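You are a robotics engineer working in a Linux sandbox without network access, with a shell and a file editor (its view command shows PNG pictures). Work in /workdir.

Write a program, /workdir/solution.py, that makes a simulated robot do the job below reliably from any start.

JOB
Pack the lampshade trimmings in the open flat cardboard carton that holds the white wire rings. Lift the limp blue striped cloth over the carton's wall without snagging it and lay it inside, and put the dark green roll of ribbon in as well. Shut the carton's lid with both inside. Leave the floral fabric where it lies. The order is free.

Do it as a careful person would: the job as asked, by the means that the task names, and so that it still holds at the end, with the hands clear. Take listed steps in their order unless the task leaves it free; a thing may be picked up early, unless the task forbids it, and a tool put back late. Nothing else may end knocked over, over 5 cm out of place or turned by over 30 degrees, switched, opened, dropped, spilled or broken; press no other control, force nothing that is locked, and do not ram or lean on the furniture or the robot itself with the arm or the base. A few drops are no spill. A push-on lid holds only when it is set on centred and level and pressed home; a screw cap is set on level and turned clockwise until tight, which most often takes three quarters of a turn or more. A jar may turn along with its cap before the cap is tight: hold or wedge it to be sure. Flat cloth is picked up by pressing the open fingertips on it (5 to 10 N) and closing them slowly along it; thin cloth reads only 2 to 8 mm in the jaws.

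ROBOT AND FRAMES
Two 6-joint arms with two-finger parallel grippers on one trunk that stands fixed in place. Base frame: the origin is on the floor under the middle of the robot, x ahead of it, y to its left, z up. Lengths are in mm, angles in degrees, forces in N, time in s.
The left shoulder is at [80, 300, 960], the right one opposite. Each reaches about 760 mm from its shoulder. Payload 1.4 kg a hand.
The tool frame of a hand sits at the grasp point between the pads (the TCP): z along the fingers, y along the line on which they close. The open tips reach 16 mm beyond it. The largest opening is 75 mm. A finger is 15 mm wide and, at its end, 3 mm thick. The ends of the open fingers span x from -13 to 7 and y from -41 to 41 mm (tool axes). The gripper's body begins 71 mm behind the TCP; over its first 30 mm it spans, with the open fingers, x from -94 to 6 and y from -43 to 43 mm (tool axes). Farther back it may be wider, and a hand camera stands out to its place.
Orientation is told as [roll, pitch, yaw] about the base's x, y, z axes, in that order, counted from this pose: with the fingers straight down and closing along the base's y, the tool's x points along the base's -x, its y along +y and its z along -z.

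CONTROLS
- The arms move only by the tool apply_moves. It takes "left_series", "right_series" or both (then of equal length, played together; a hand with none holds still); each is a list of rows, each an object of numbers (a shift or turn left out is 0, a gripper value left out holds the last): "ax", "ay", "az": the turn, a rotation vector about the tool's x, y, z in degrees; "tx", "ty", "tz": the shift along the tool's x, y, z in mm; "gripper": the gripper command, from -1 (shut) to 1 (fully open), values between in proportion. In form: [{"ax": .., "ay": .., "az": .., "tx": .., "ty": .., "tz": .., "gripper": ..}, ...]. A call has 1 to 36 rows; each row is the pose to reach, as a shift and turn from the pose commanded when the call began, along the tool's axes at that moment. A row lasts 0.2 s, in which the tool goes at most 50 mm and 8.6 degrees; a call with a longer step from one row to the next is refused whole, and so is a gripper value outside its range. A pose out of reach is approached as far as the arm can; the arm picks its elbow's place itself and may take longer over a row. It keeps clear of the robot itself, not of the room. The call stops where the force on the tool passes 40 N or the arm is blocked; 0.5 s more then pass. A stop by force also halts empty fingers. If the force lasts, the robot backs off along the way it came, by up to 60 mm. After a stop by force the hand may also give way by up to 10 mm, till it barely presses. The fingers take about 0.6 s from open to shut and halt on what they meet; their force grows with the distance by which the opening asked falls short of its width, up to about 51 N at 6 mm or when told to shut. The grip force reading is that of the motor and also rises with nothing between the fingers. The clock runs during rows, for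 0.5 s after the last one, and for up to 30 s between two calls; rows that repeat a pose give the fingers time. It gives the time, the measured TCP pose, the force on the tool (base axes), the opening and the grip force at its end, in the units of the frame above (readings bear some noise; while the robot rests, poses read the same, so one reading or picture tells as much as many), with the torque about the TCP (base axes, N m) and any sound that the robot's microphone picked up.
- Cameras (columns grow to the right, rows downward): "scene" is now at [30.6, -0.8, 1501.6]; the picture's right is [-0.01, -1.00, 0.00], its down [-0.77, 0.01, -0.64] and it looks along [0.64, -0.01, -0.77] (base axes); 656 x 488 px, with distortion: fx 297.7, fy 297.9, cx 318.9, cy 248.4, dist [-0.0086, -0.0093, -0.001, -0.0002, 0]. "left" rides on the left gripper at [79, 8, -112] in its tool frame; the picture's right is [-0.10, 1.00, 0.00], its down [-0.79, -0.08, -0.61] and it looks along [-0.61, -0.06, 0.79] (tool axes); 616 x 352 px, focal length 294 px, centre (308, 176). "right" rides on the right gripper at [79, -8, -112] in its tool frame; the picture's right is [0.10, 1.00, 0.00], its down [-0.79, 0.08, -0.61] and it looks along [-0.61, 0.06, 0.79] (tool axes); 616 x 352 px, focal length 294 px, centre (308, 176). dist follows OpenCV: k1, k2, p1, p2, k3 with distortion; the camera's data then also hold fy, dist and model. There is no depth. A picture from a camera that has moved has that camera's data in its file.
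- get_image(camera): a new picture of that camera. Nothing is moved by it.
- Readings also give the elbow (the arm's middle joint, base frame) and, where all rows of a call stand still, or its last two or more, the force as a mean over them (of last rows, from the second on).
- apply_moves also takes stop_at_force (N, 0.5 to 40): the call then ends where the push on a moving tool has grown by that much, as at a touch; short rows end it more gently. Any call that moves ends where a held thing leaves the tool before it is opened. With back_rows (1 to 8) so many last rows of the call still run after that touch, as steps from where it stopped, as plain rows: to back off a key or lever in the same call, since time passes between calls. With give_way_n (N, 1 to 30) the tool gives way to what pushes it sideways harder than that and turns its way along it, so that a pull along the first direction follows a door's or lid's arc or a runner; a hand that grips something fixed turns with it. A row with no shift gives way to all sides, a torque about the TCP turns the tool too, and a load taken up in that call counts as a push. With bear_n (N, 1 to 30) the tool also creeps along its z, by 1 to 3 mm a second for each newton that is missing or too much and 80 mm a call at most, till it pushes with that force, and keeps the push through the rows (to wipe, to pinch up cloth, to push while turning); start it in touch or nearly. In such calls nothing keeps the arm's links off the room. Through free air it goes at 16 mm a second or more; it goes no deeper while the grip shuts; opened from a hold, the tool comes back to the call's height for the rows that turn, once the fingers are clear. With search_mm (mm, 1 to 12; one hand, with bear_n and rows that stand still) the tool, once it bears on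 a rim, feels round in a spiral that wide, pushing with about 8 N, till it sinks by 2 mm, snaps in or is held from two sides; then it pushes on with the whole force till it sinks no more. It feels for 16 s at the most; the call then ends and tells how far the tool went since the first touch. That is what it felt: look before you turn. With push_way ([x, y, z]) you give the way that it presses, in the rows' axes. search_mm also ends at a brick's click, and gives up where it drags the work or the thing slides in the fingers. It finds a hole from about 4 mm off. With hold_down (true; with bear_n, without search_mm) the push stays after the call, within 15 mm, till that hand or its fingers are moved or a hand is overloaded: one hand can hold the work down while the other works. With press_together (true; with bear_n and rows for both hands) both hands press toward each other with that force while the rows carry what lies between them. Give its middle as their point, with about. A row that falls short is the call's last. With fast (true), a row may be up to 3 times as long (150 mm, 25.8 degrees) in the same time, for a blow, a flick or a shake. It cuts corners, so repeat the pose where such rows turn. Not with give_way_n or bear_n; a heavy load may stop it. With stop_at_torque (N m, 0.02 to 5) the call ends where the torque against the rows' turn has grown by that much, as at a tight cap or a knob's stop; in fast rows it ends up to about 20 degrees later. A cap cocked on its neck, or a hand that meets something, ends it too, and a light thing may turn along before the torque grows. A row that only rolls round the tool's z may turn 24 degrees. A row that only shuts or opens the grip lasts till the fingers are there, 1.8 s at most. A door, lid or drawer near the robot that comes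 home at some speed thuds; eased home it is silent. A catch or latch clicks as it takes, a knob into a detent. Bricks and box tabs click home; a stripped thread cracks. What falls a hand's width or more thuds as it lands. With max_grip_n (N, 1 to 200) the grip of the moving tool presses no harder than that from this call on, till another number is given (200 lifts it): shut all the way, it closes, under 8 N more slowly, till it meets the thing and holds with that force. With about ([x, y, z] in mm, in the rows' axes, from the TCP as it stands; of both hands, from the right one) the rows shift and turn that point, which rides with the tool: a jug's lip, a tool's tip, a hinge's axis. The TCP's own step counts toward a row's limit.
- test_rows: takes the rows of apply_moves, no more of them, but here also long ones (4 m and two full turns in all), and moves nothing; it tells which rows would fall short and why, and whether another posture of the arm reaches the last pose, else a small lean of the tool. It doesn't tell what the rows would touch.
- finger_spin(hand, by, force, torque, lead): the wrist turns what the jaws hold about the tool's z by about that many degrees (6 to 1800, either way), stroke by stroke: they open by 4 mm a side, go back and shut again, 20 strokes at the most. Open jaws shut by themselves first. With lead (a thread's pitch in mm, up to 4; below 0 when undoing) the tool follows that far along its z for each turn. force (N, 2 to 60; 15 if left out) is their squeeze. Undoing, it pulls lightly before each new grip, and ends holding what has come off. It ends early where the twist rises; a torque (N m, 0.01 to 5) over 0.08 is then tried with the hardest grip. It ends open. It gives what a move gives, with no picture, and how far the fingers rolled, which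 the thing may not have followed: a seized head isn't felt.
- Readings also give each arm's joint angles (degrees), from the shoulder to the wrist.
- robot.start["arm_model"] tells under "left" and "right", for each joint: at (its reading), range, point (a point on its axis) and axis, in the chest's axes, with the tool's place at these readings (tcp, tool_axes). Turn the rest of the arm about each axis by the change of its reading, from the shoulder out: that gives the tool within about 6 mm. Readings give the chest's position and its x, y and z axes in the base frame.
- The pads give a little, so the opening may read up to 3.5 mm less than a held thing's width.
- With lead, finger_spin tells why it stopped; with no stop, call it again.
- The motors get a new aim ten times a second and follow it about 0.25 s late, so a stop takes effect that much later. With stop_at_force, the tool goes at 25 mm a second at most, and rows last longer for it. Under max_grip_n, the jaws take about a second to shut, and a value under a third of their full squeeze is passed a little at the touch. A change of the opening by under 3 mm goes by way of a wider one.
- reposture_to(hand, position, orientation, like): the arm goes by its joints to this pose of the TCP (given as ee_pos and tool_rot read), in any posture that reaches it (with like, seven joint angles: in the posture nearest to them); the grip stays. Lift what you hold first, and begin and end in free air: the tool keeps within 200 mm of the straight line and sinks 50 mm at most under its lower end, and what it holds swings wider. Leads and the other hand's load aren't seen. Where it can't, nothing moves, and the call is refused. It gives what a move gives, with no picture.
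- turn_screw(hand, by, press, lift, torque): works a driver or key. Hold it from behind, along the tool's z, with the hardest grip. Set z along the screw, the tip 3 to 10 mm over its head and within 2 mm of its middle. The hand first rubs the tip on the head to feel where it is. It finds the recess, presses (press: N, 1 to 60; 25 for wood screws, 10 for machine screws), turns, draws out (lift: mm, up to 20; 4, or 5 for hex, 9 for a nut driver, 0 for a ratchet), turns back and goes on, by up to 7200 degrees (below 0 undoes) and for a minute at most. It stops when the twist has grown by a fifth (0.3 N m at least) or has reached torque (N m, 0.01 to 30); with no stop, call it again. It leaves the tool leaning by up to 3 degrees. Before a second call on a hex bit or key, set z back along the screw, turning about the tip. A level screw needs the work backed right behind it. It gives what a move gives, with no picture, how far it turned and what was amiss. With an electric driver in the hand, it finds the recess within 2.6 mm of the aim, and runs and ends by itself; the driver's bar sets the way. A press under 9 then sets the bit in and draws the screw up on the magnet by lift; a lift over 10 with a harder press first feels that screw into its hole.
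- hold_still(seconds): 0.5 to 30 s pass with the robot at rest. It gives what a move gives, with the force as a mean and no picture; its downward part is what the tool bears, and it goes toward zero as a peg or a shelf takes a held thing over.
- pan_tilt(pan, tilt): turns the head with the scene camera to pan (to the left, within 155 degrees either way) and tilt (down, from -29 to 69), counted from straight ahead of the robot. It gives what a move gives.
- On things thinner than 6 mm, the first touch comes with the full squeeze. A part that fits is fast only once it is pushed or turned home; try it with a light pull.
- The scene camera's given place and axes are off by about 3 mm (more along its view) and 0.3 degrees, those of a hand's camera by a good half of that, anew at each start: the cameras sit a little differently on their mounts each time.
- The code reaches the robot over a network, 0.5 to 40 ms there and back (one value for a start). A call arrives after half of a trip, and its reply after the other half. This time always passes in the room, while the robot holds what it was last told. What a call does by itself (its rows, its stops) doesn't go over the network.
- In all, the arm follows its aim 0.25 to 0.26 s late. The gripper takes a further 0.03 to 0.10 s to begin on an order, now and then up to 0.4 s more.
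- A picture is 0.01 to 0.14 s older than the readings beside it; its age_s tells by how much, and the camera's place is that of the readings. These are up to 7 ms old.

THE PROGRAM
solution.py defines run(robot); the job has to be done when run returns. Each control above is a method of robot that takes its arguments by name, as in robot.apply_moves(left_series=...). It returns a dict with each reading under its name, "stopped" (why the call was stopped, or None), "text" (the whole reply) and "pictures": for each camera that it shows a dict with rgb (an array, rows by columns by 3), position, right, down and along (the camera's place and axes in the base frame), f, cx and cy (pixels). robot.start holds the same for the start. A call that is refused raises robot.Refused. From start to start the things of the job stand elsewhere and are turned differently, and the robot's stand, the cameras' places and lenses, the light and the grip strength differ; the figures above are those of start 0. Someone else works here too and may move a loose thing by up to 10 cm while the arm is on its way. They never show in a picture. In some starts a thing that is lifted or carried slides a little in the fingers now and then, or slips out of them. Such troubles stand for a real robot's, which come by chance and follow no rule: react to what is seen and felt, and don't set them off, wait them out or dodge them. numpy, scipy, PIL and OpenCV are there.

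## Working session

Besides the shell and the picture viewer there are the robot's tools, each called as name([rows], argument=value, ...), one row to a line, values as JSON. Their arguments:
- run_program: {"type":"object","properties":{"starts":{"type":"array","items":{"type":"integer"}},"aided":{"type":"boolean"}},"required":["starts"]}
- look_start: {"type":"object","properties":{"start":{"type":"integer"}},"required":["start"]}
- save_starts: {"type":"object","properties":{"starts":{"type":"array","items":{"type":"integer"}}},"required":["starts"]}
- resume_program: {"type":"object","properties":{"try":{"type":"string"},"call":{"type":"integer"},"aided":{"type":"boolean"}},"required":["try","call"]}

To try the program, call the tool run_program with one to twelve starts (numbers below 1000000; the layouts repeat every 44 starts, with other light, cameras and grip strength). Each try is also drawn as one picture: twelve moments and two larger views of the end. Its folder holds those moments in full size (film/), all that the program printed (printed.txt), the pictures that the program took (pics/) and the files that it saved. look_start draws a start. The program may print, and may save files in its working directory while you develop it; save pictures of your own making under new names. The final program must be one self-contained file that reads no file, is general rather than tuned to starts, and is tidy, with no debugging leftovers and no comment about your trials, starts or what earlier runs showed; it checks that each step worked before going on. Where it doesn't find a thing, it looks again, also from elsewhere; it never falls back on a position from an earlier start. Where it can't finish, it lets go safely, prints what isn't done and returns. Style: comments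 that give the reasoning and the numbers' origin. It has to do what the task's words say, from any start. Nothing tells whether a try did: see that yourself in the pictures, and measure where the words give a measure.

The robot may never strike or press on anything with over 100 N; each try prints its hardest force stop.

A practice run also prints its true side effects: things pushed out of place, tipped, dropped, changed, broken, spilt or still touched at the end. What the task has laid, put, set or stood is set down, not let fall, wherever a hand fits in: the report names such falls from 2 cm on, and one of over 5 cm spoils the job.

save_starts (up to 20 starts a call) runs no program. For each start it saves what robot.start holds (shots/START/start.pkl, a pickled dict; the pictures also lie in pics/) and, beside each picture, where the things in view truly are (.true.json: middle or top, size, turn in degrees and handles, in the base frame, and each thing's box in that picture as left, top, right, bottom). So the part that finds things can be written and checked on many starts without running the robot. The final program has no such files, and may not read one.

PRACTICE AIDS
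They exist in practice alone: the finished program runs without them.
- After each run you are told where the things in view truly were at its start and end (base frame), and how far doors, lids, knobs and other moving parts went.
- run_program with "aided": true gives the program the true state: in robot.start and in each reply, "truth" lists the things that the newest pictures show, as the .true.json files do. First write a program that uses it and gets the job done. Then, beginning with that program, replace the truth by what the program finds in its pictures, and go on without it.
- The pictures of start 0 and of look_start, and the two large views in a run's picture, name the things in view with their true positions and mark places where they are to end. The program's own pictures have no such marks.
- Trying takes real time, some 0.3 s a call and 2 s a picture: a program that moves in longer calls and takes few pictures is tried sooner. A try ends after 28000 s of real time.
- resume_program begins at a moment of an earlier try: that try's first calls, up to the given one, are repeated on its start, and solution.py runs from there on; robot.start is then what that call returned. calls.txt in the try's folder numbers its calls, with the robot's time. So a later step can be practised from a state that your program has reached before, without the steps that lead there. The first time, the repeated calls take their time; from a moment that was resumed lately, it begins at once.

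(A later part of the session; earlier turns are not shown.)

run_program(starts=[1096,1097,1098,1099,1100,1101,1102,1103,1104,1105,1106])

```text
start 1096: the program ran to its end; ended at 171 s after 89 calls; force stops 0; side effects: none; picture: runs/045_start1096/film.png
truly, at the start (base frame, mm): ribbon roll middle [274.0, 178.0, 786.0], turned -30.0 degrees; ring carton middle [584.0, -62.0, 798.0], turned -38.0 degrees; striped rag middle [483.0, 275.0, 788.0], its own corners [[428.0, 257.0, 773.0], [434.0, 231.0, 798.0], [543.0, 187.0, 782.0], [440.0, 287.0, 782.0]], 27% lying open; ring carton lid middle [690.0, 74.0, 972.0], turned to 105.1 degrees (shut 0.0, open 120.0); wool pressing mat middle [346.0, 417.0, 766.0], turned -45.0 degrees; iron rest middle [566.0, 439.0, 779.0], turned 135.0 degrees; floral fabric piece middle [250.0, 458.0, 773.0], its own corners [[28.0, 482.0, 772.0], [278.0, 257.0, 772.0], [451.0, 427.0, 780.0], [203.0, 652.0, 772.0]], 100% lying open; wire ring middle [578.0, -60.0, 765.0], turned 142.0 degrees; iron dial middle [770.0, 262.0, 807.0], turned to 0.0 degrees (shut 0.0, open 240.0); wire ring middle [593.0, -65.0, 768.0], turned -176.0 degrees; craft iron middle [759.0, 275.0, 817.0], turned 132.0 degrees
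truly, at the end (base frame, mm): ring carton middle [566.0, -44.0, 798.0], turned -37.0 degrees; striped rag middle [587.0, -22.0, 782.0], its own corners [[545.0, -85.0, 764.0], [607.0, -95.0, 778.0], [605.0, 34.0, 764.0], [553.0, -58.0, 779.0]], 26% lying open; ring carton lid middle [563.0, -48.0, 838.0], turned to -0.0 degrees (shut 0.0, open 120.0); floral fabric piece middle [250.0, 458.0, 773.0], its own corners [[28.0, 482.0, 772.0], [278.0, 256.0, 772.0], [452.0, 427.0, 780.0], [203.0, 652.0, 772.0]], 100% lying open; wool pressing mat middle [347.0, 417.0, 766.0], turned -45.0 degrees; iron rest middle [566.0, 439.0, 779.0], turned 135.0 degrees
truly, parts that move: ring carton lid turns from 0 (shut) to 120 (open) degrees: 105.1 at the start, -0 to 105.6 on the way, -0 at the end; iron dial turns from 0 (shut) to 240 (open) degrees: 0 at the start, 0 to 0 on the way, 0 at the end; small spray bottle trigger turns from 0 (shut) to 20 (open) degrees: -0 at the start, -0 to -0 on the way, -0 at the end
The roll and the cloth are in the carton, and its lid is shut.

start 1097: the program ran to its end; ended at 188 s after 110 calls; force stops 0; side effects: none; picture: runs/045_start1097/film.png
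truly, at the start (base frame, mm): ribbon roll middle [398.0, 9.0, 786.0], turned -41.0 degrees; ring carton middle [606.0, -80.0, 798.0], turned -41.0 degrees; striped rag middle [483.0, 204.0, 788.0], its own corners [[428.0, 187.0, 773.0], [434.0, 160.0, 798.0], [543.0, 116.0, 782.0], [440.0, 216.0, 782.0]], 27% lying open; ring carton lid middle [719.0, 50.0, 972.0], turned to 105.1 degrees (shut 0.0, open 120.0); wool pressing mat middle [346.0, 347.0, 766.0], turned -45.0 degrees; floral fabric piece middle [250.0, 387.0, 773.0], its own corners [[28.0, 411.0, 772.0], [278.0, 186.0, 772.0], [451.0, 357.0, 780.0], [203.0, 581.0, 772.0]], 100% lying open; iron rest middle [566.0, 368.0, 779.0], turned 135.0 degrees; wire ring middle [600.0, -78.0, 765.0], turned 139.0 degrees; wire ring middle [615.0, -83.0, 768.0], turned -179.0 degrees; iron dial middle [771.0, 191.0, 807.0], turned to 0.0 degrees (shut 0.0, open 240.0); craft iron middle [760.0, 204.0, 817.0], turned 132.0 degrees; small spray bottle trigger middle [672.0, 614.0, 940.0], turned to -0.0 degrees (shut 0.0, open 20.0); small spray bottle middle [700.0, 601.0, 872.0], turned -25.0 degrees
truly, at the end (base frame, mm): ribbon roll middle [546.0, -121.0, 782.0], turned -43.0 degrees; ring carton middle [606.0, -80.0, 798.0], turned -41.0 degrees; striped rag middle [591.0, -57.0, 785.0], its own corners [[629.0, -18.0, 764.0], [526.0, -70.0, 764.0], [602.0, -168.0, 766.0], [524.0, -27.0, 772.0]], 31% lying open; ring carton lid middle [602.0, -84.0, 838.0], turned to -0.0 degrees (shut 0.0, open 120.0); floral fabric piece middle [250.0, 387.0, 773.0], its own corners [[28.0, 411.0, 772.0], [278.0, 186.0, 772.0], [452.0, 357.0, 780.0], [203.0, 581.0, 772.0]], 100% lying open; wool pressing mat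 middle [346.0, 347.0, 766.0], turned -45.0 degrees; iron rest middle [566.0, 368.0, 779.0], turned 135.0 degrees
truly, parts that move: ring carton lid turns from 0 (shut) to 120 (open) degrees: 105.1 at the start, -0 to 105.2 on the way, -0 at the end; iron dial turns from 0 (shut) to 240 (open) degrees: 0 at the start, 0 to 0 on the way, 0 at the end; small spray bottle trigger turns from 0 (shut) to 20 (open) degrees: -0 at the start, -0 to -0 on the way, -0 at the end
Trying again: the ribbon roll is no longer where it was
The roll and the cloth are in the carton, and its lid is shut.

start 1098: the program ran to its end; ended at 158 s after 88 calls; force stops 0; side effects: none; picture: runs/045_start1098/film.png
truly, at the start (base frame, mm): ribbon roll middle [293.0, 91.0, 786.0], turned -145.0 degrees; ring carton middle [552.0, -85.0, 798.0], turned -45.0 degrees; striped rag middle [448.0, 169.0, 788.0], its own corners [[392.0, 151.0, 773.0], [399.0, 125.0, 798.0], [507.0, 81.0, 782.0], [405.0, 181.0, 782.0]], 27% lying open; ring carton lid middle [674.0, 37.0, 972.0], turned to 105.0 degrees (shut 0.0, open 120.0); wool pressing mat middle [311.0, 311.0, 766.0], turned -45.0 degrees; iron rest middle [530.0, 332.0, 779.0], turned 135.0 degrees; floral fabric piece middle [215.0, 352.0, 773.0], its own corners [[-8.0, 376.0, 772.0], [243.0, 150.0, 772.0], [416.0, 321.0, 780.0], [168.0, 546.0, 772.0]], 100% lying open; wire ring middle [546.0, -82.0, 765.0], turned 135.0 degrees; wire ring middle [557.0, -87.0, 768.0], turned 175.0 degrees; small spray bottle trigger middle [637.0, 579.0, 940.0], turned to -0.0 degrees (shut 0.0, open 20.0); iron dial middle [734.0, 156.0, 807.0], turned to 0.0 degrees (shut 0.0, open 240.0); small spray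 bottle middle [665.0, 566.0, 872.0], turned -25.0 degrees; craft iron middle [723.0, 169.0, 817.0], turned 132.0 degrees
truly, at the end (base frame, mm): ribbon roll middle [521.0, -150.0, 781.0], turned -162.0 degrees; ring carton middle [551.0, -85.0, 798.0], turned -45.0 degrees; striped rag middle [574.0, -70.0, 784.0], its own corners [[574.0, -7.0, 764.0], [538.0, -34.0, 798.0], [517.0, -157.0, 798.0], [566.0, -24.0, 764.0]], 25% lying open; ring carton lid middle [548.0, -89.0, 838.0], turned to -0.0 degrees (shut 0.0, open 120.0); floral fabric piece middle [215.0, 352.0, 773.0], its own corners [[-8.0, 376.0, 772.0], [243.0, 150.0, 772.0], [416.0, 321.0, 780.0], [168.0, 546.0, 772.0]], 100% lying open; wool pressing mat middle [311.0, 311.0, 766.0], turned -45.0 degrees; iron rest middle [530.0, 332.0, 779.0], turned 135.0 degrees; stiffener bottle middle [-37.0, 659.0, 844.0], turned -70.0 degrees; small spray bottle trigger middle [637.0, 579.0, 940.0], turned to -0.0 degrees (shut 0.0, open 20.0); wire ring middle [546.0, -82.0, 765.0], turned 135.0 degrees; wire ring middle [557.0, -88.0, 768.0], turned 175.0 degrees; small spray bottle middle [665.0, 566.0, 872.0], turned -25.0 degrees
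truly, parts that move: ring carton lid turns from 0 (shut) to 120 (open) degrees: 105 at the start, -0 to 105.1 on the way, -0 at the end; small spray bottle trigger turns from 0 (shut) to 20 (open) degrees: -0 at the start, -0 to -0 on the way, -0 at the end; iron dial turns from 0 (shut) to 240 (open) degrees: 0 at the start, 0 to 0 on the way, 0 at the end
The roll and the cloth are in the carton, and its lid is shut.

start 1099: the program ran to its end; ended at 153 s after 85 calls; force stops 0; side effects: none; picture: runs/045_start1099/film.png
truly, at the start (base frame, mm): ribbon roll middle [320.0, 132.0, 786.0], turned -86.0 degrees; ring carton middle [629.0, -52.0, 798.0], turned 137.0 degrees; striped rag middle [483.0, 204.0, 788.0], its own corners [[428.0, 187.0, 773.0], [434.0, 160.0, 798.0], [543.0, 116.0, 782.0], [440.0, 216.0, 782.0]], 27% lying open; ring carton lid middle [511.0, -178.0, 972.0], turned to 105.1 degrees (shut 0.0, open 120.0); wool pressing mat middle [346.0, 347.0, 766.0], turned -45.0 degrees; floral fabric piece middle [250.0, 387.0, 773.0], its own corners [[28.0, 411.0, 772.0], [278.0, 186.0, 772.0], [451.0, 357.0, 780.0], [203.0, 581.0, 772.0]], 100% lying open; iron rest middle [566.0, 368.0, 779.0], turned 135.0 degrees; wire ring middle [620.0, -48.0, 768.0], turned -1.0 degrees; wire ring middle [634.0, -54.0, 765.0], turned -43.0 degrees; iron dial middle [769.0, 192.0, 807.0], turned to 0.0 degrees (shut 0.0, open 240.0); craft iron middle [758.0, 204.0, 817.0], turned 132.0 degrees; small spray bottle trigger middle [672.0, 614.0, 940.0], turned to -0.0 degrees (shut 0.0, open 20.0); small spray bottle middle [700.0, 601.0, 872.0], turned -25.0 degrees
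truly, at the end (base frame, mm): ribbon roll middle [565.0, -11.0, 777.0], turned -92.0 degrees; ring carton middle [622.0, -47.0, 798.0], turned 138.0 degrees; striped rag middle [651.0, -48.0, 782.0], its own corners [[697.0, 13.0, 773.0], [641.0, 16.0, 771.0], [578.0, -81.0, 765.0], [672.0, 4.0, 777.0]], 23% lying open; ring carton lid middle [626.0, -43.0, 838.0], turned to -0.0 degrees (shut 0.0, open 120.0); floral fabric piece middle [250.0, 387.0, 773.0], its own corners [[28.0, 411.0, 772.0], [278.0, 186.0, 772.0], [451.0, 357.0, 780.0], [203.0, 581.0, 772.0]], 100% lying open; wool pressing mat middle [346.0, 347.0, 766.0], turned -45.0 degrees; iron rest middle [566.0, 368.0, 779.0], turned 135.0 degrees
truly, parts that move: ring carton lid turns from 0 (shut) to 120 (open) degrees: 105.1 at the start, 0 to 105.3 on the way, -0 at the end; iron dial turns from 0 (shut) to 240 (open) degrees: 0 at the start, 0 to 0 on the way, 0 at the end; small spray bottle trigger turns from 0 (shut) to 20 (open) degrees: -0 at the start, -0 to -0 on the way, -0 at the end
The roll and the cloth are in the carton, and its lid is shut.

start 1100: the program ran to its end; ended at 163 s after 91 calls; force stops 0; side effects: none; picture: runs/045_start1100/film.png
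truly, at the start (base frame, mm): ribbon roll middle [307.0, 75.0, 786.0], turned 175.0 degrees; ring carton middle [542.0, -28.0, 798.0], turned 125.0 degrees; striped rag middle [377.0, 240.0, 788.0], its own corners [[322.0, 222.0, 773.0], [328.0, 196.0, 798.0], [437.0, 151.0, 782.0], [334.0, 251.0, 782.0]], 27% lying open; ring carton lid middle [400.0, -128.0, 972.0], turned to 105.1 degrees (shut 0.0, open 120.0); iron rest middle [460.0, 403.0, 779.0], turned 135.0 degrees; wool pressing mat middle [240.0, 382.0, 766.0], turned -45.0 degrees; iron dial middle [664.0, 226.0, 807.0], turned to 0.0 degrees (shut 0.0, open 240.0); craft iron middle [653.0, 239.0, 817.0], turned 132.0 degrees; floral fabric piece middle [144.0, 422.0, 773.0], its own corners [[-78.0, 447.0, 772.0], [172.0, 221.0, 772.0], [345.0, 392.0, 780.0], [97.0, 617.0, 772.0]], 100% lying open; wire ring middle [534.0, -23.0, 768.0], turned -13.0 degrees; wire ring middle [547.0, -32.0, 765.0], turned -55.0 degrees; small spray bottle middle [594.0, 636.0, 872.0], turned -25.0 degrees
truly, at the end (base frame, mm): ring carton middle [532.0, -18.0, 798.0], turned 125.0 degrees; striped rag middle [549.0, -37.0, 782.0], its own corners [[578.0, 39.0, 764.0], [509.0, 18.0, 774.0], [477.0, -78.0, 768.0], [541.0, 1.0, 792.0]], 27% lying open; ring carton lid middle [536.0, -15.0, 838.0], turned to -0.0 degrees (shut 0.0, open 120.0); wool pressing mat middle [240.0, 382.0, 766.0], turned -45.0 degrees; floral fabric piece middle [144.0, 422.0, 773.0], its own corners [[-78.0, 447.0, 772.0], [172.0, 221.0, 772.0], [345.0, 392.0, 780.0], [97.0, 617.0, 772.0]], 100% lying open; iron rest middle [460.0, 403.0, 779.0], turned 135.0 degrees; small spray bottle trigger middle [566.0, 649.0, 940.0],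 turned to -0.0 degrees (shut 0.0, open 20.0); small spray bottle middle [594.0, 636.0, 872.0], turned -25.0 degrees
truly, parts that move: ring carton lid turns from 0 (shut) to 120 (open) degrees: 105.1 at the start, -0 to 105.3 on the way, -0 at the end; iron dial turns from 0 (shut) to 240 (open) degrees: 0 at the start, 0 to 0 on the way, 0 at the end; small spray bottle trigger turns from 0 (shut) to 20 (open) degrees: -0 at the start, -0 to -0 on the way, -0 at the end
The roll and the cloth are in the carton, and its lid is shut.

start 1101: the program ran to its end; ended at 153 s after 82 calls; force stops 0; side effects: none; picture: runs/045_start1101/film.png
truly, at the start (base frame, mm): ribbon roll middle [233.0, 122.0, 786.0], turned -103.0 degrees; ring carton middle [544.0, -36.0, 798.0], turned -43.0 degrees; striped rag middle [413.0, 204.0, 788.0], its own corners [[357.0, 187.0, 773.0], [363.0, 160.0, 798.0], [472.0, 116.0, 782.0], [369.0, 216.0, 782.0]], 27% lying open; ring carton lid middle [661.0, 91.0, 972.0], turned to 105.1 degrees (shut 0.0, open 120.0); iron rest middle [495.0, 368.0, 779.0], turned 135.0 degrees; wool pressing mat middle [276.0, 347.0, 766.0], turned -45.0 degrees; floral fabric piece middle [180.0, 387.0, 773.0], its own corners [[-43.0, 411.0, 772.0], [207.0, 186.0, 772.0], [381.0, 357.0, 780.0], [133.0, 581.0, 772.0]], 100% lying open; iron dial middle [699.0, 192.0, 807.0], turned to 0.0 degrees (shut 0.0, open 240.0); craft iron middle [688.0, 204.0, 817.0], turned 132.0 degrees; wire ring middle [538.0, -34.0, 765.0], turned 137.0 degrees; wire ring middle [552.0, -40.0, 768.0], turned 179.0 degrees; small spray bottle middle [629.0, 601.0, 872.0], turned -25.0 degrees
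truly, at the end (base frame, mm): ring carton middle [544.0, -37.0, 798.0], turned -43.0 degrees; striped rag middle [515.0, -45.0, 784.0], its own corners [[485.0, -24.0, 764.0], [485.0, -108.0, 780.0], [597.0, -87.0, 773.0], [473.0, -63.0, 766.0]], 23% lying open; ring carton lid middle [541.0, -40.0, 838.0], turned to -0.0 degrees (shut 0.0, open 120.0); floral fabric piece middle [180.0, 387.0, 773.0], its own corners [[-43.0, 411.0, 772.0], [208.0, 186.0, 772.0], [381.0, 357.0, 780.0], [133.0, 581.0, 772.0]], 100% lying open; wool pressing mat middle [276.0, 347.0, 766.0], turned -45.0 degrees; iron rest middle [495.0, 368.0, 779.0], turned 135.0 degrees; small spray bottle trigger middle [602.0, 614.0, 940.0], turned to -0.0 degrees (shut 0.0, open 20.0); small spray bottle middle [629.0, 601.0, 872.0], turned -25.0 degrees
truly, parts that move: ring carton lid turns from 0 (shut) to 120 (open) degrees: 105.1 at the start, -0 to 105.1 on the way, -0 at the end; iron dial turns from 0 (shut) to 240 (open) degrees: 0 at the start, 0 to 0 on the way, 0 at the end; small spray bottle trigger turns from 0 (shut) to 20 (open) degrees: -0 at the start, -0 to -0 on the way, -0 at the end
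The roll and the cloth are in the carton, and its lid is shut.

start 1102: the program ran to its end; ended at 158 s after 86 calls; force stops 0; side effects: none; picture: runs/045_start1102/film.png
truly, at the start (base frame, mm): ribbon roll middle [223.0, 127.0, 786.0], turned 126.0 degrees; ring carton middle [556.0, -25.0, 798.0], turned 142.0 degrees; striped rag middle [413.0, 204.0, 788.0], its own corners [[357.0, 187.0, 773.0], [364.0, 160.0, 798.0], [472.0, 116.0, 782.0], [369.0, 216.0, 782.0]], 27% lying open; ring carton lid middle [451.0, -161.0, 972.0], turned to 105.1 degrees (shut 0.0, open 120.0); iron rest middle [495.0, 368.0, 779.0], turned 135.0 degrees; wool pressing mat middle [276.0, 347.0, 766.0], turned -45.0 degrees; floral fabric piece middle [180.0, 387.0, 773.0], its own corners [[-43.0, 411.0, 772.0], [207.0, 186.0, 772.0], [381.0, 357.0, 780.0], [133.0, 581.0, 772.0]], 100% lying open; iron dial middle [699.0, 192.0, 807.0], turned to 0.0 degrees (shut 0.0, open 240.0); craft iron middle [688.0, 204.0, 817.0], turned 132.0 degrees; wire ring middle [548.0, -22.0, 768.0], turned 4.0 degrees; small spray bottle middle [629.0, 601.0, 872.0], turned -25.0 degrees; wire ring middle [563.0, -27.0, 765.0], turned -38.0 degrees
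truly, at the end (base frame, mm): ribbon roll middle [605.0, 16.0, 781.0], turned 17.0 degrees; ring carton middle [557.0, -25.0, 798.0], turned 142.0 degrees; striped rag middle [536.0, -38.0, 782.0], its own corners [[568.0, -12.0, 764.0], [506.0, 14.0, 764.0], [478.0, -112.0, 778.0], [484.0, -1.0, 764.0]], 26% lying open; ring carton lid middle [560.0, -21.0, 838.0], turned to -0.0 degrees (shut 0.0, open 120.0); floral fabric piece middle [180.0, 387.0, 773.0], its own corners [[-43.0, 412.0, 772.0], [208.0, 186.0, 772.0], [381.0, 357.0, 780.0], [133.0, 581.0, 772.0]], 100% lying open; wool pressing mat middle [276.0, 347.0, 766.0], turned -45.0 degrees; iron rest middle [495.0, 368.0, 779.0], turned 135.0 degrees; small spray bottle trigger middle [602.0, 614.0, 940.0], turned to -0.0 degrees (shut 0.0, open 20.0); small spray bottle middle [629.0, 601.0, 872.0], turned -25.0 degrees
truly, parts that move: ring carton lid turns from 0 (shut) to 120 (open) degrees: 105.1 at the start, -0 to 105.1 on the way, -0 at the end; iron dial turns from 0 (shut) to 240 (open) degrees: 0 at the start, 0 to 0 on the way, 0 at the end; small spray bottle trigger turns from 0 (shut) to 20 (open) degrees: -0 at the start, -0 to -0 on the way, -0 at the end
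The roll and the cloth are in the carton, and its lid is shut.

start 1103: the program ran to its end; ended at 157 s after 89 calls; force stops 0; side effects: none; picture: runs/045_start1103/film.png
truly, at the start (base frame, mm): ribbon roll middle [327.0, 64.0, 786.0], turned -153.0 degrees; ring carton middle [516.0, -49.0, 798.0], turned -45.0 degrees; striped rag middle [413.0, 204.0, 788.0], its own corners [[357.0, 187.0, 773.0], [363.0, 160.0, 798.0], [472.0, 116.0, 782.0], [369.0, 216.0, 782.0]], 27% lying open; ring carton lid middle [638.0, 73.0, 972.0], turned to 105.0 degrees (shut 0.0, open 120.0); iron rest middle [495.0, 368.0, 779.0], turned 135.0 degrees; wool pressing mat middle [276.0, 347.0, 766.0], turned -45.0 degrees; floral fabric piece middle [180.0, 387.0, 773.0], its own corners [[-43.0, 411.0, 772.0], [207.0, 186.0, 772.0], [381.0, 357.0, 780.0], [133.0, 581.0, 772.0]], 100% lying open; iron dial middle [699.0, 192.0, 807.0], turned to 0.0 degrees (shut 0.0, open 240.0); craft iron middle [688.0, 204.0, 817.0], turned 132.0 degrees; wire ring middle [511.0, -47.0, 765.0], turned 135.0 degrees; wire ring middle [522.0, -52.0, 768.0], turned 175.0 degrees; small spray bottle middle [629.0, 601.0, 872.0], turned -25.0 degrees
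truly, at the end (base frame, mm): ribbon roll middle [454.0, -84.0, 782.0], turned 168.0 degrees; ring carton middle [516.0, -50.0, 798.0], turned -45.0 degrees; striped rag middle [522.0, -32.0, 783.0], its own corners [[560.0, 11.0, 764.0], [463.0, -8.0, 764.0], [498.0, -95.0, 765.0], [461.0, -16.0, 764.0]], 26% lying open; ring carton lid middle [513.0, -53.0, 838.0], turned to -0.0 degrees (shut 0.0, open 120.0); floral fabric piece middle [180.0, 387.0, 773.0], its own corners [[-43.0, 411.0, 772.0], [207.0, 186.0, 772.0], [381.0, 357.0, 780.0], [133.0, 581.0, 772.0]], 100% lying open; wool pressing mat middle [276.0, 347.0, 766.0], turned -45.0 degrees; iron rest middle [495.0, 368.0, 779.0], turned 135.0 degrees; small spray bottle trigger middle [602.0, 614.0, 940.0], turned to -0.0 degrees (shut 0.0, open 20.0); small spray bottle middle [629.0, 601.0, 872.0], turned -25.0 degrees; wire ring middle [511.0, -47.0, 765.0], turned 135.0 degrees; wire ring middle [522.0, -52.0, 768.0], turned 175.0 degrees
truly, parts that move: ring carton lid turns from 0 (shut) to 120 (open) degrees: 105 at the start, -0 to 105.1 on the way, -0 at the end; iron dial turns from 0 (shut) to 240 (open) degrees: 0 at the start, 0 to 0 on the way, 0 at the end; small spray bottle trigger turns from 0 (shut) to 20 (open) degrees: -0 at the start, -0 to -0 on the way, -0 at the end
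The roll and the cloth are in the carton, and its lid is shut.

start 1104: the program ran to its end; ended at 160 s after 88 calls; force stops 0; side effects: none; picture: runs/045_start1104/film.png
truly, at the start (base frame, mm): ribbon roll middle [269.0, 154.0, 786.0], turned -34.0 degrees; ring carton middle [624.0, 49.0, 798.0], turned 44.0 degrees; striped rag middle [448.0, 240.0, 788.0], its own corners [[392.0, 222.0, 773.0], [399.0, 195.0, 798.0], [507.0, 151.0, 782.0], [405.0, 251.0, 782.0]], 27% lying open; ring carton lid middle [504.0, 173.0, 972.0], turned to 105.1 degrees (shut 0.0, open 120.0); wool pressing mat middle [311.0, 382.0, 766.0], turned -45.0 degrees; iron rest middle [530.0, 403.0, 779.0], turned 135.0 degrees; floral fabric piece middle [215.0, 422.0, 773.0], its own corners [[-8.0, 447.0, 772.0], [243.0, 221.0, 772.0], [416.0, 392.0, 780.0], [168.0, 617.0, 772.0]], 100% lying open; wire ring middle [628.0, 57.0, 768.0], turned -94.0 degrees; iron dial middle [734.0, 227.0, 807.0], turned to 0.0 degrees (shut 0.0, open 240.0); wire ring middle [622.0, 43.0, 765.0], turned -136.0 degrees; craft iron middle [723.0, 240.0, 817.0], turned 132.0 degrees; small spray bottle trigger middle [637.0, 649.0, 940.0], turned to -0.0 degrees (shut 0.0, open 20.0); small spray bottle middle [665.0, 636.0, 872.0], turned -25.0 degrees
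truly, at the end (base frame, mm): ring carton middle [624.0, 49.0, 798.0], turned 44.0 degrees; striped rag middle [612.0, -2.0, 783.0], its own corners [[566.0, -9.0, 764.0], [616.0, -65.0, 780.0], [712.0, 50.0, 765.0], [587.0, -34.0, 774.0]], 26% lying open; ring carton lid middle [628.0, 45.0, 838.0], turned to -0.0 degrees (shut 0.0, open 120.0); floral fabric piece middle [215.0, 422.0, 773.0], its own corners [[-8.0, 447.0, 772.0], [243.0, 221.0, 772.0], [416.0, 392.0, 780.0], [168.0, 617.0, 772.0]], 100% lying open; wool pressing mat middle [311.0, 382.0, 766.0], turned -45.0 degrees; iron rest middle [530.0, 403.0, 779.0], turned 135.0 degrees; small spray bottle trigger middle [637.0, 649.0, 940.0], turned to -0.0 degrees (shut 0.0, open 20.0)
truly, parts that move: ring carton lid turns from 0 (shut) to 120 (open) degrees: 105.1 at the start, -0 to 105.1 on the way, -0 at the end; iron dial turns from 0 (shut) to 240 (open) degrees: 0 at the start, 0 to 0 on the way, 0 at the end; small spray bottle trigger turns from 0 (shut) to 20 (open) degrees: -0 at the start, -0 to -0 on the way, -0 at the end
The roll and the cloth are in the carton, and its lid is shut.

start 1105: the program ran to its end; ended at 169 s after 99 calls; force stops 0; side effects: none; picture: runs/045_start1105/film.png
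truly, at the start (base frame, mm): ribbon roll middle [338.0, 117.0, 786.0], turned 57.0 degrees; ring carton middle [605.0, -100.0, 798.0], turned 133.0 degrees; striped rag middle [483.0, 204.0, 788.0], its own corners [[428.0, 187.0, 773.0], [434.0, 160.0, 798.0], [543.0, 116.0, 782.0], [440.0, 216.0, 782.0]], 27% lying open; ring carton lid middle [480.0, -219.0, 972.0], turned to 105.1 degrees (shut 0.0, open 120.0); wool pressing mat middle [346.0, 347.0, 766.0], turned -45.0 degrees; floral fabric piece middle [250.0, 387.0, 773.0], its own corners [[28.0, 411.0, 772.0], [278.0, 186.0, 772.0], [451.0, 357.0, 780.0], [203.0, 581.0, 772.0]], 100% lying open; iron rest middle [566.0, 368.0, 779.0], turned 135.0 degrees; wire ring middle [597.0, -96.0, 768.0], turned -5.0 degrees; wire ring middle [611.0, -103.0, 765.0], turned -47.0 degrees; iron dial middle [769.0, 192.0, 807.0], turned to 0.0 degrees (shut 0.0, open 240.0); craft iron middle [758.0, 204.0, 817.0], turned 132.0 degrees; small spray bottle trigger middle [672.0, 614.0, 940.0], turned to -0.0 degrees (shut 0.0, open 20.0); small spray bottle middle [700.0, 601.0, 872.0], turned -25.0 degrees
truly, at the end (base frame, mm): ring carton middle [588.0, -82.0, 798.0], turned 135.0 degrees; striped rag middle [585.0, -65.0, 780.0], its own corners [[617.0, -29.0, 764.0], [578.0, -27.0, 769.0], [527.0, -151.0, 764.0], [623.0, -30.0, 764.0]], 25% lying open; ring carton lid middle [592.0, -79.0, 838.0], turned to -0.0 degrees (shut 0.0, open 120.0); floral fabric piece middle [250.0, 387.0, 773.0], its own corners [[28.0, 411.0, 772.0], [278.0, 186.0, 772.0], [451.0, 357.0, 780.0], [203.0, 581.0, 772.0]], 100% lying open; wool pressing mat middle [346.0, 347.0, 766.0], turned -45.0 degrees; iron rest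 middle [566.0, 368.0, 779.0], turned 135.0 degrees; stiffener bottle middle [-1.0, 694.0, 844.0], turned -70.0 degrees
truly, parts that move: ring carton lid turns from 0 (shut) to 120 (open) degrees: 105.1 at the start, -0 to 106 on the way, -0 at the end; iron dial turns from 0 (shut) to 240 (open) degrees: 0 at the start, 0 to 0 on the way, 0 at the end; small spray bottle trigger turns from 0 (shut) to 20 (open) degrees: -0 at the start, -0 to -0 on the way, -0 at the end
The roll and the cloth are in the carton, and its lid is shut.

start 1106: the program ran to its end; ended at 168 s after 94 calls; force stops 0; side effects: none; picture: runs/045_start1106/film.png
truly, at the start (base frame, mm): ribbon roll middle [349.0, 209.0, 786.0], turned -173.0 degrees; ring carton middle [657.0, 112.0, 798.0], turned 128.0 degrees; striped rag middle [483.0, 346.0, 788.0], its own corners [[428.0, 328.0, 773.0], [434.0, 301.0, 798.0], [543.0, 257.0, 782.0], [440.0, 358.0, 782.0]], 27% lying open; ring carton lid middle [521.0, 6.0, 972.0], turned to 105.1 degrees (shut 0.0, open 120.0); wool pressing mat middle [346.0, 488.0, 766.0], turned -45.0 degrees; iron rest middle [566.0, 509.0, 779.0], turned 135.0 degrees; floral fabric piece middle [250.0, 528.0, 773.0], its own corners [[28.0, 553.0, 772.0], [278.0, 327.0, 772.0], [451.0, 498.0, 780.0], [203.0, 723.0, 772.0]], 100% lying open; wire ring middle [649.0, 117.0, 768.0], turned -10.0 degrees; wire ring middle [662.0, 109.0, 765.0], turned -52.0 degrees; iron dial middle [770.0, 334.0, 807.0], turned to 0.0 degrees (shut 0.0, open 240.0); craft iron middle [758.0, 346.0, 817.0], turned 132.0 degrees
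truly, at the end (base frame, mm): ribbon roll middle [618.0, 149.0, 777.0], turned 156.0 degrees; ring carton middle [655.0, 110.0, 798.0], turned 128.0 degrees; striped rag middle [694.0, 123.0, 788.0], its own corners [[739.0, 118.0, 764.0], [680.0, 185.0, 764.0], [696.0, 67.0, 764.0], [653.0, 175.0, 787.0]], 23% lying open; ring carton lid middle [660.0, 113.0, 838.0], turned to -0.0 degrees (shut 0.0, open 120.0); floral fabric piece middle [250.0, 528.0, 773.0], its own corners [[28.0, 553.0, 772.0], [278.0, 327.0, 772.0], [451.0, 498.0, 780.0], [203.0, 723.0, 772.0]], 100% lying open; wool pressing mat middle [346.0, 488.0, 766.0], turned -45.0 degrees; iron rest middle [566.0, 509.0, 779.0], turned 135.0 degrees
truly, parts that move: ring carton lid turns from 0 (shut) to 120 (open) degrees: 105.1 at the start, -0 to 105.1 on the way, -0 at the end; iron dial turns from 0 (shut) to 240 (open) degrees: 0 at the start, 0 to 0 on the way, 0 at the end
The roll and the cloth are in the carton, and its lid is shut.
```

```bash
cd /workdir && python3 dev/ends.py '045*' && ls -la dev/z.jpg && cat dev/ends.py
```

```text
-rw-r--r-- 1 agent agent 423034 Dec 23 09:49 dev/z.jpg
import sys,glob,cv2,numpy as np
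sys.path.insert(0,'/workdir/dev')
from common import *
tiles=[]
for r in sorted(glob.glob('/workdir/runs/'+sys.argv[1])):
    s=int(r.split('start')[1]); F=sorted(glob.glob(r+'/pics/*_scene.png'))
    c=np.array(load(s%44)[1]['ring carton']['centre'])
    col=[]
    for f in (F[-5],F[-1]):
        p=loadpic(f); u,v=View(p).project(c).round().astype(int)
        im=cv2.imread(f)[max(v-75,0):max(v-75,0)+140,u-85:u+85]
        im=cv2.resize(im,(255,210),interpolation=cv2.INTER_CUBIC); im=np.clip(im*1.4,0,255).astype(np.uint8)
        cv2.putText(im,str(s),(3,14),0,.5,(0,255,255)); col.append(im)
    tiles.append(np.vstack(col))
while len(tiles)%6: tiles.append(np.zeros_like(tiles[0]))
cv2.imwrite('/workdir/dev/z.jpg',np.vstack([np.hstack(tiles[i:i+6]) for i in range(0,len(tiles),6)]))
```

View /workdir/dev/z.jpg

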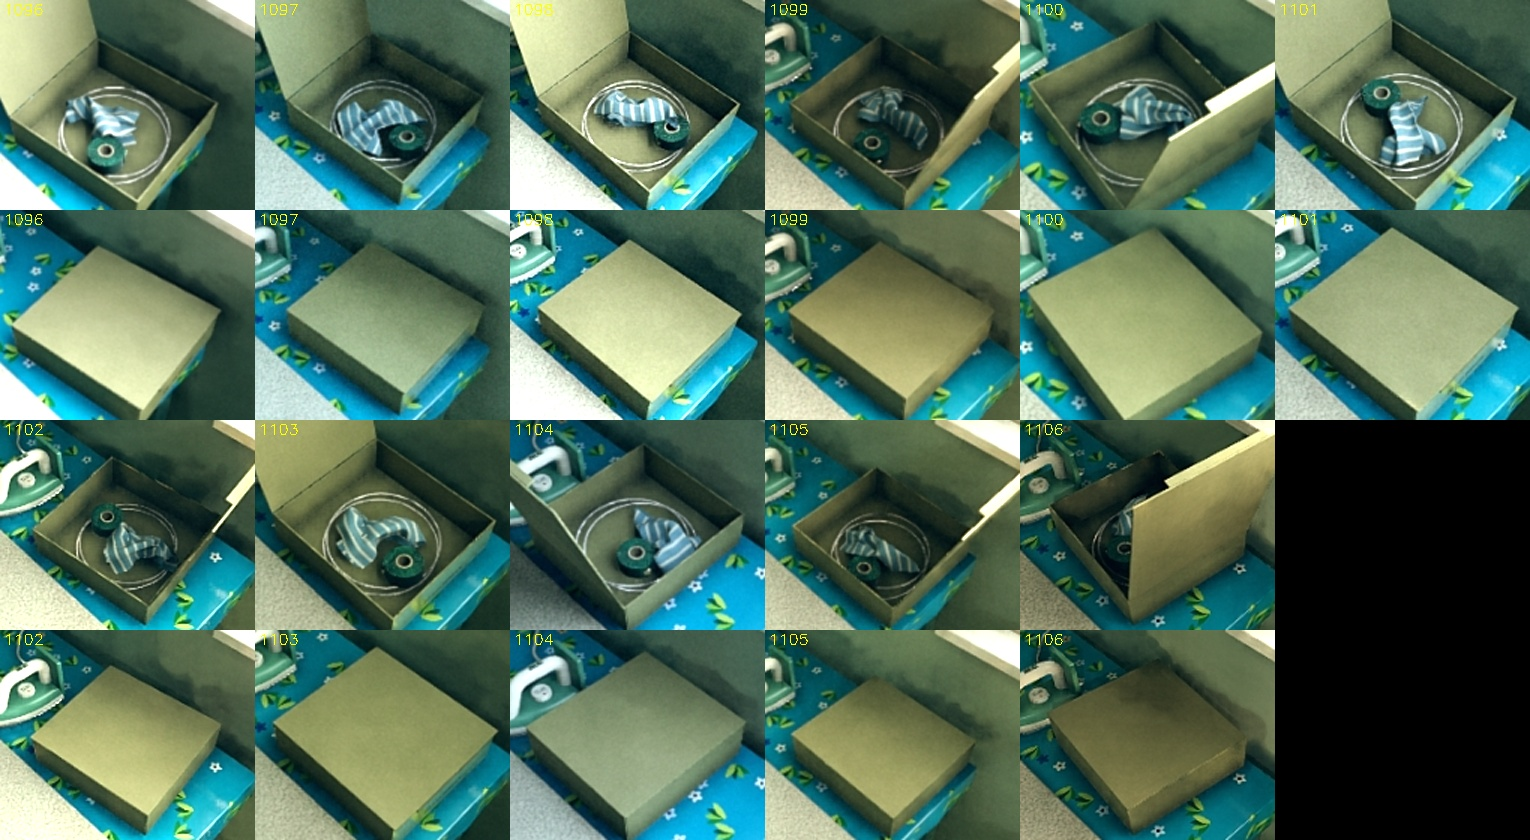

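```bash
cd /workdir && md5sum solution.py && python3 -m py_compile solution.py && echo compiled
echo "--- file access / truth / leftovers:"; grep -nE "open\(|imread|imwrite|pickle|truth|np\.(load|save)|TODO|DEBUG|trial|start [0-9]" solution.py
echo "--- imports:"; grep -nE "^(import|from) " solution.py
echo "--- printed in the 44 tries:"; cat runs/04[2345]_start*/printed.txt | sort | uniq -c | sort -rn
ls -d runs/04[2345]_start* | wc -l
echo "--- tries with a retry:"; grep -l "Trying again" runs/04[2345]_start*/printed.txt
```

```text
77d3ec2ea7c374181c0618e1a10f588e  solution.py
compiled
--- file access / truth / leftovers:
--- imports:
7:from contextlib import suppress
8:from dataclasses import dataclass, replace
9:from itertools import cycle
11:import cv2
12:import numpy as np
13:from scipy.spatial.transform import Rotation, Slerp
--- printed in the 44 tries:
     44 The roll and the cloth are in the carton, and its lid is shut.
      8 Trying again: the ribbon roll is no longer where it was
      1 Trying again: the ribbon roll is not in sight
44
--- tries with a retry:
runs/042_start1064/printed.txt
runs/042_start1065/printed.txt
runs/042_start1066/printed.txt
runs/043_start1074/printed.txt
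runs/043_start1078/printed.txt
runs/044_start1085/printed.txt
runs/044_start1087/printed.txt
runs/044_start1095/printed.txt
runs/045_start1097/printed.txt
```

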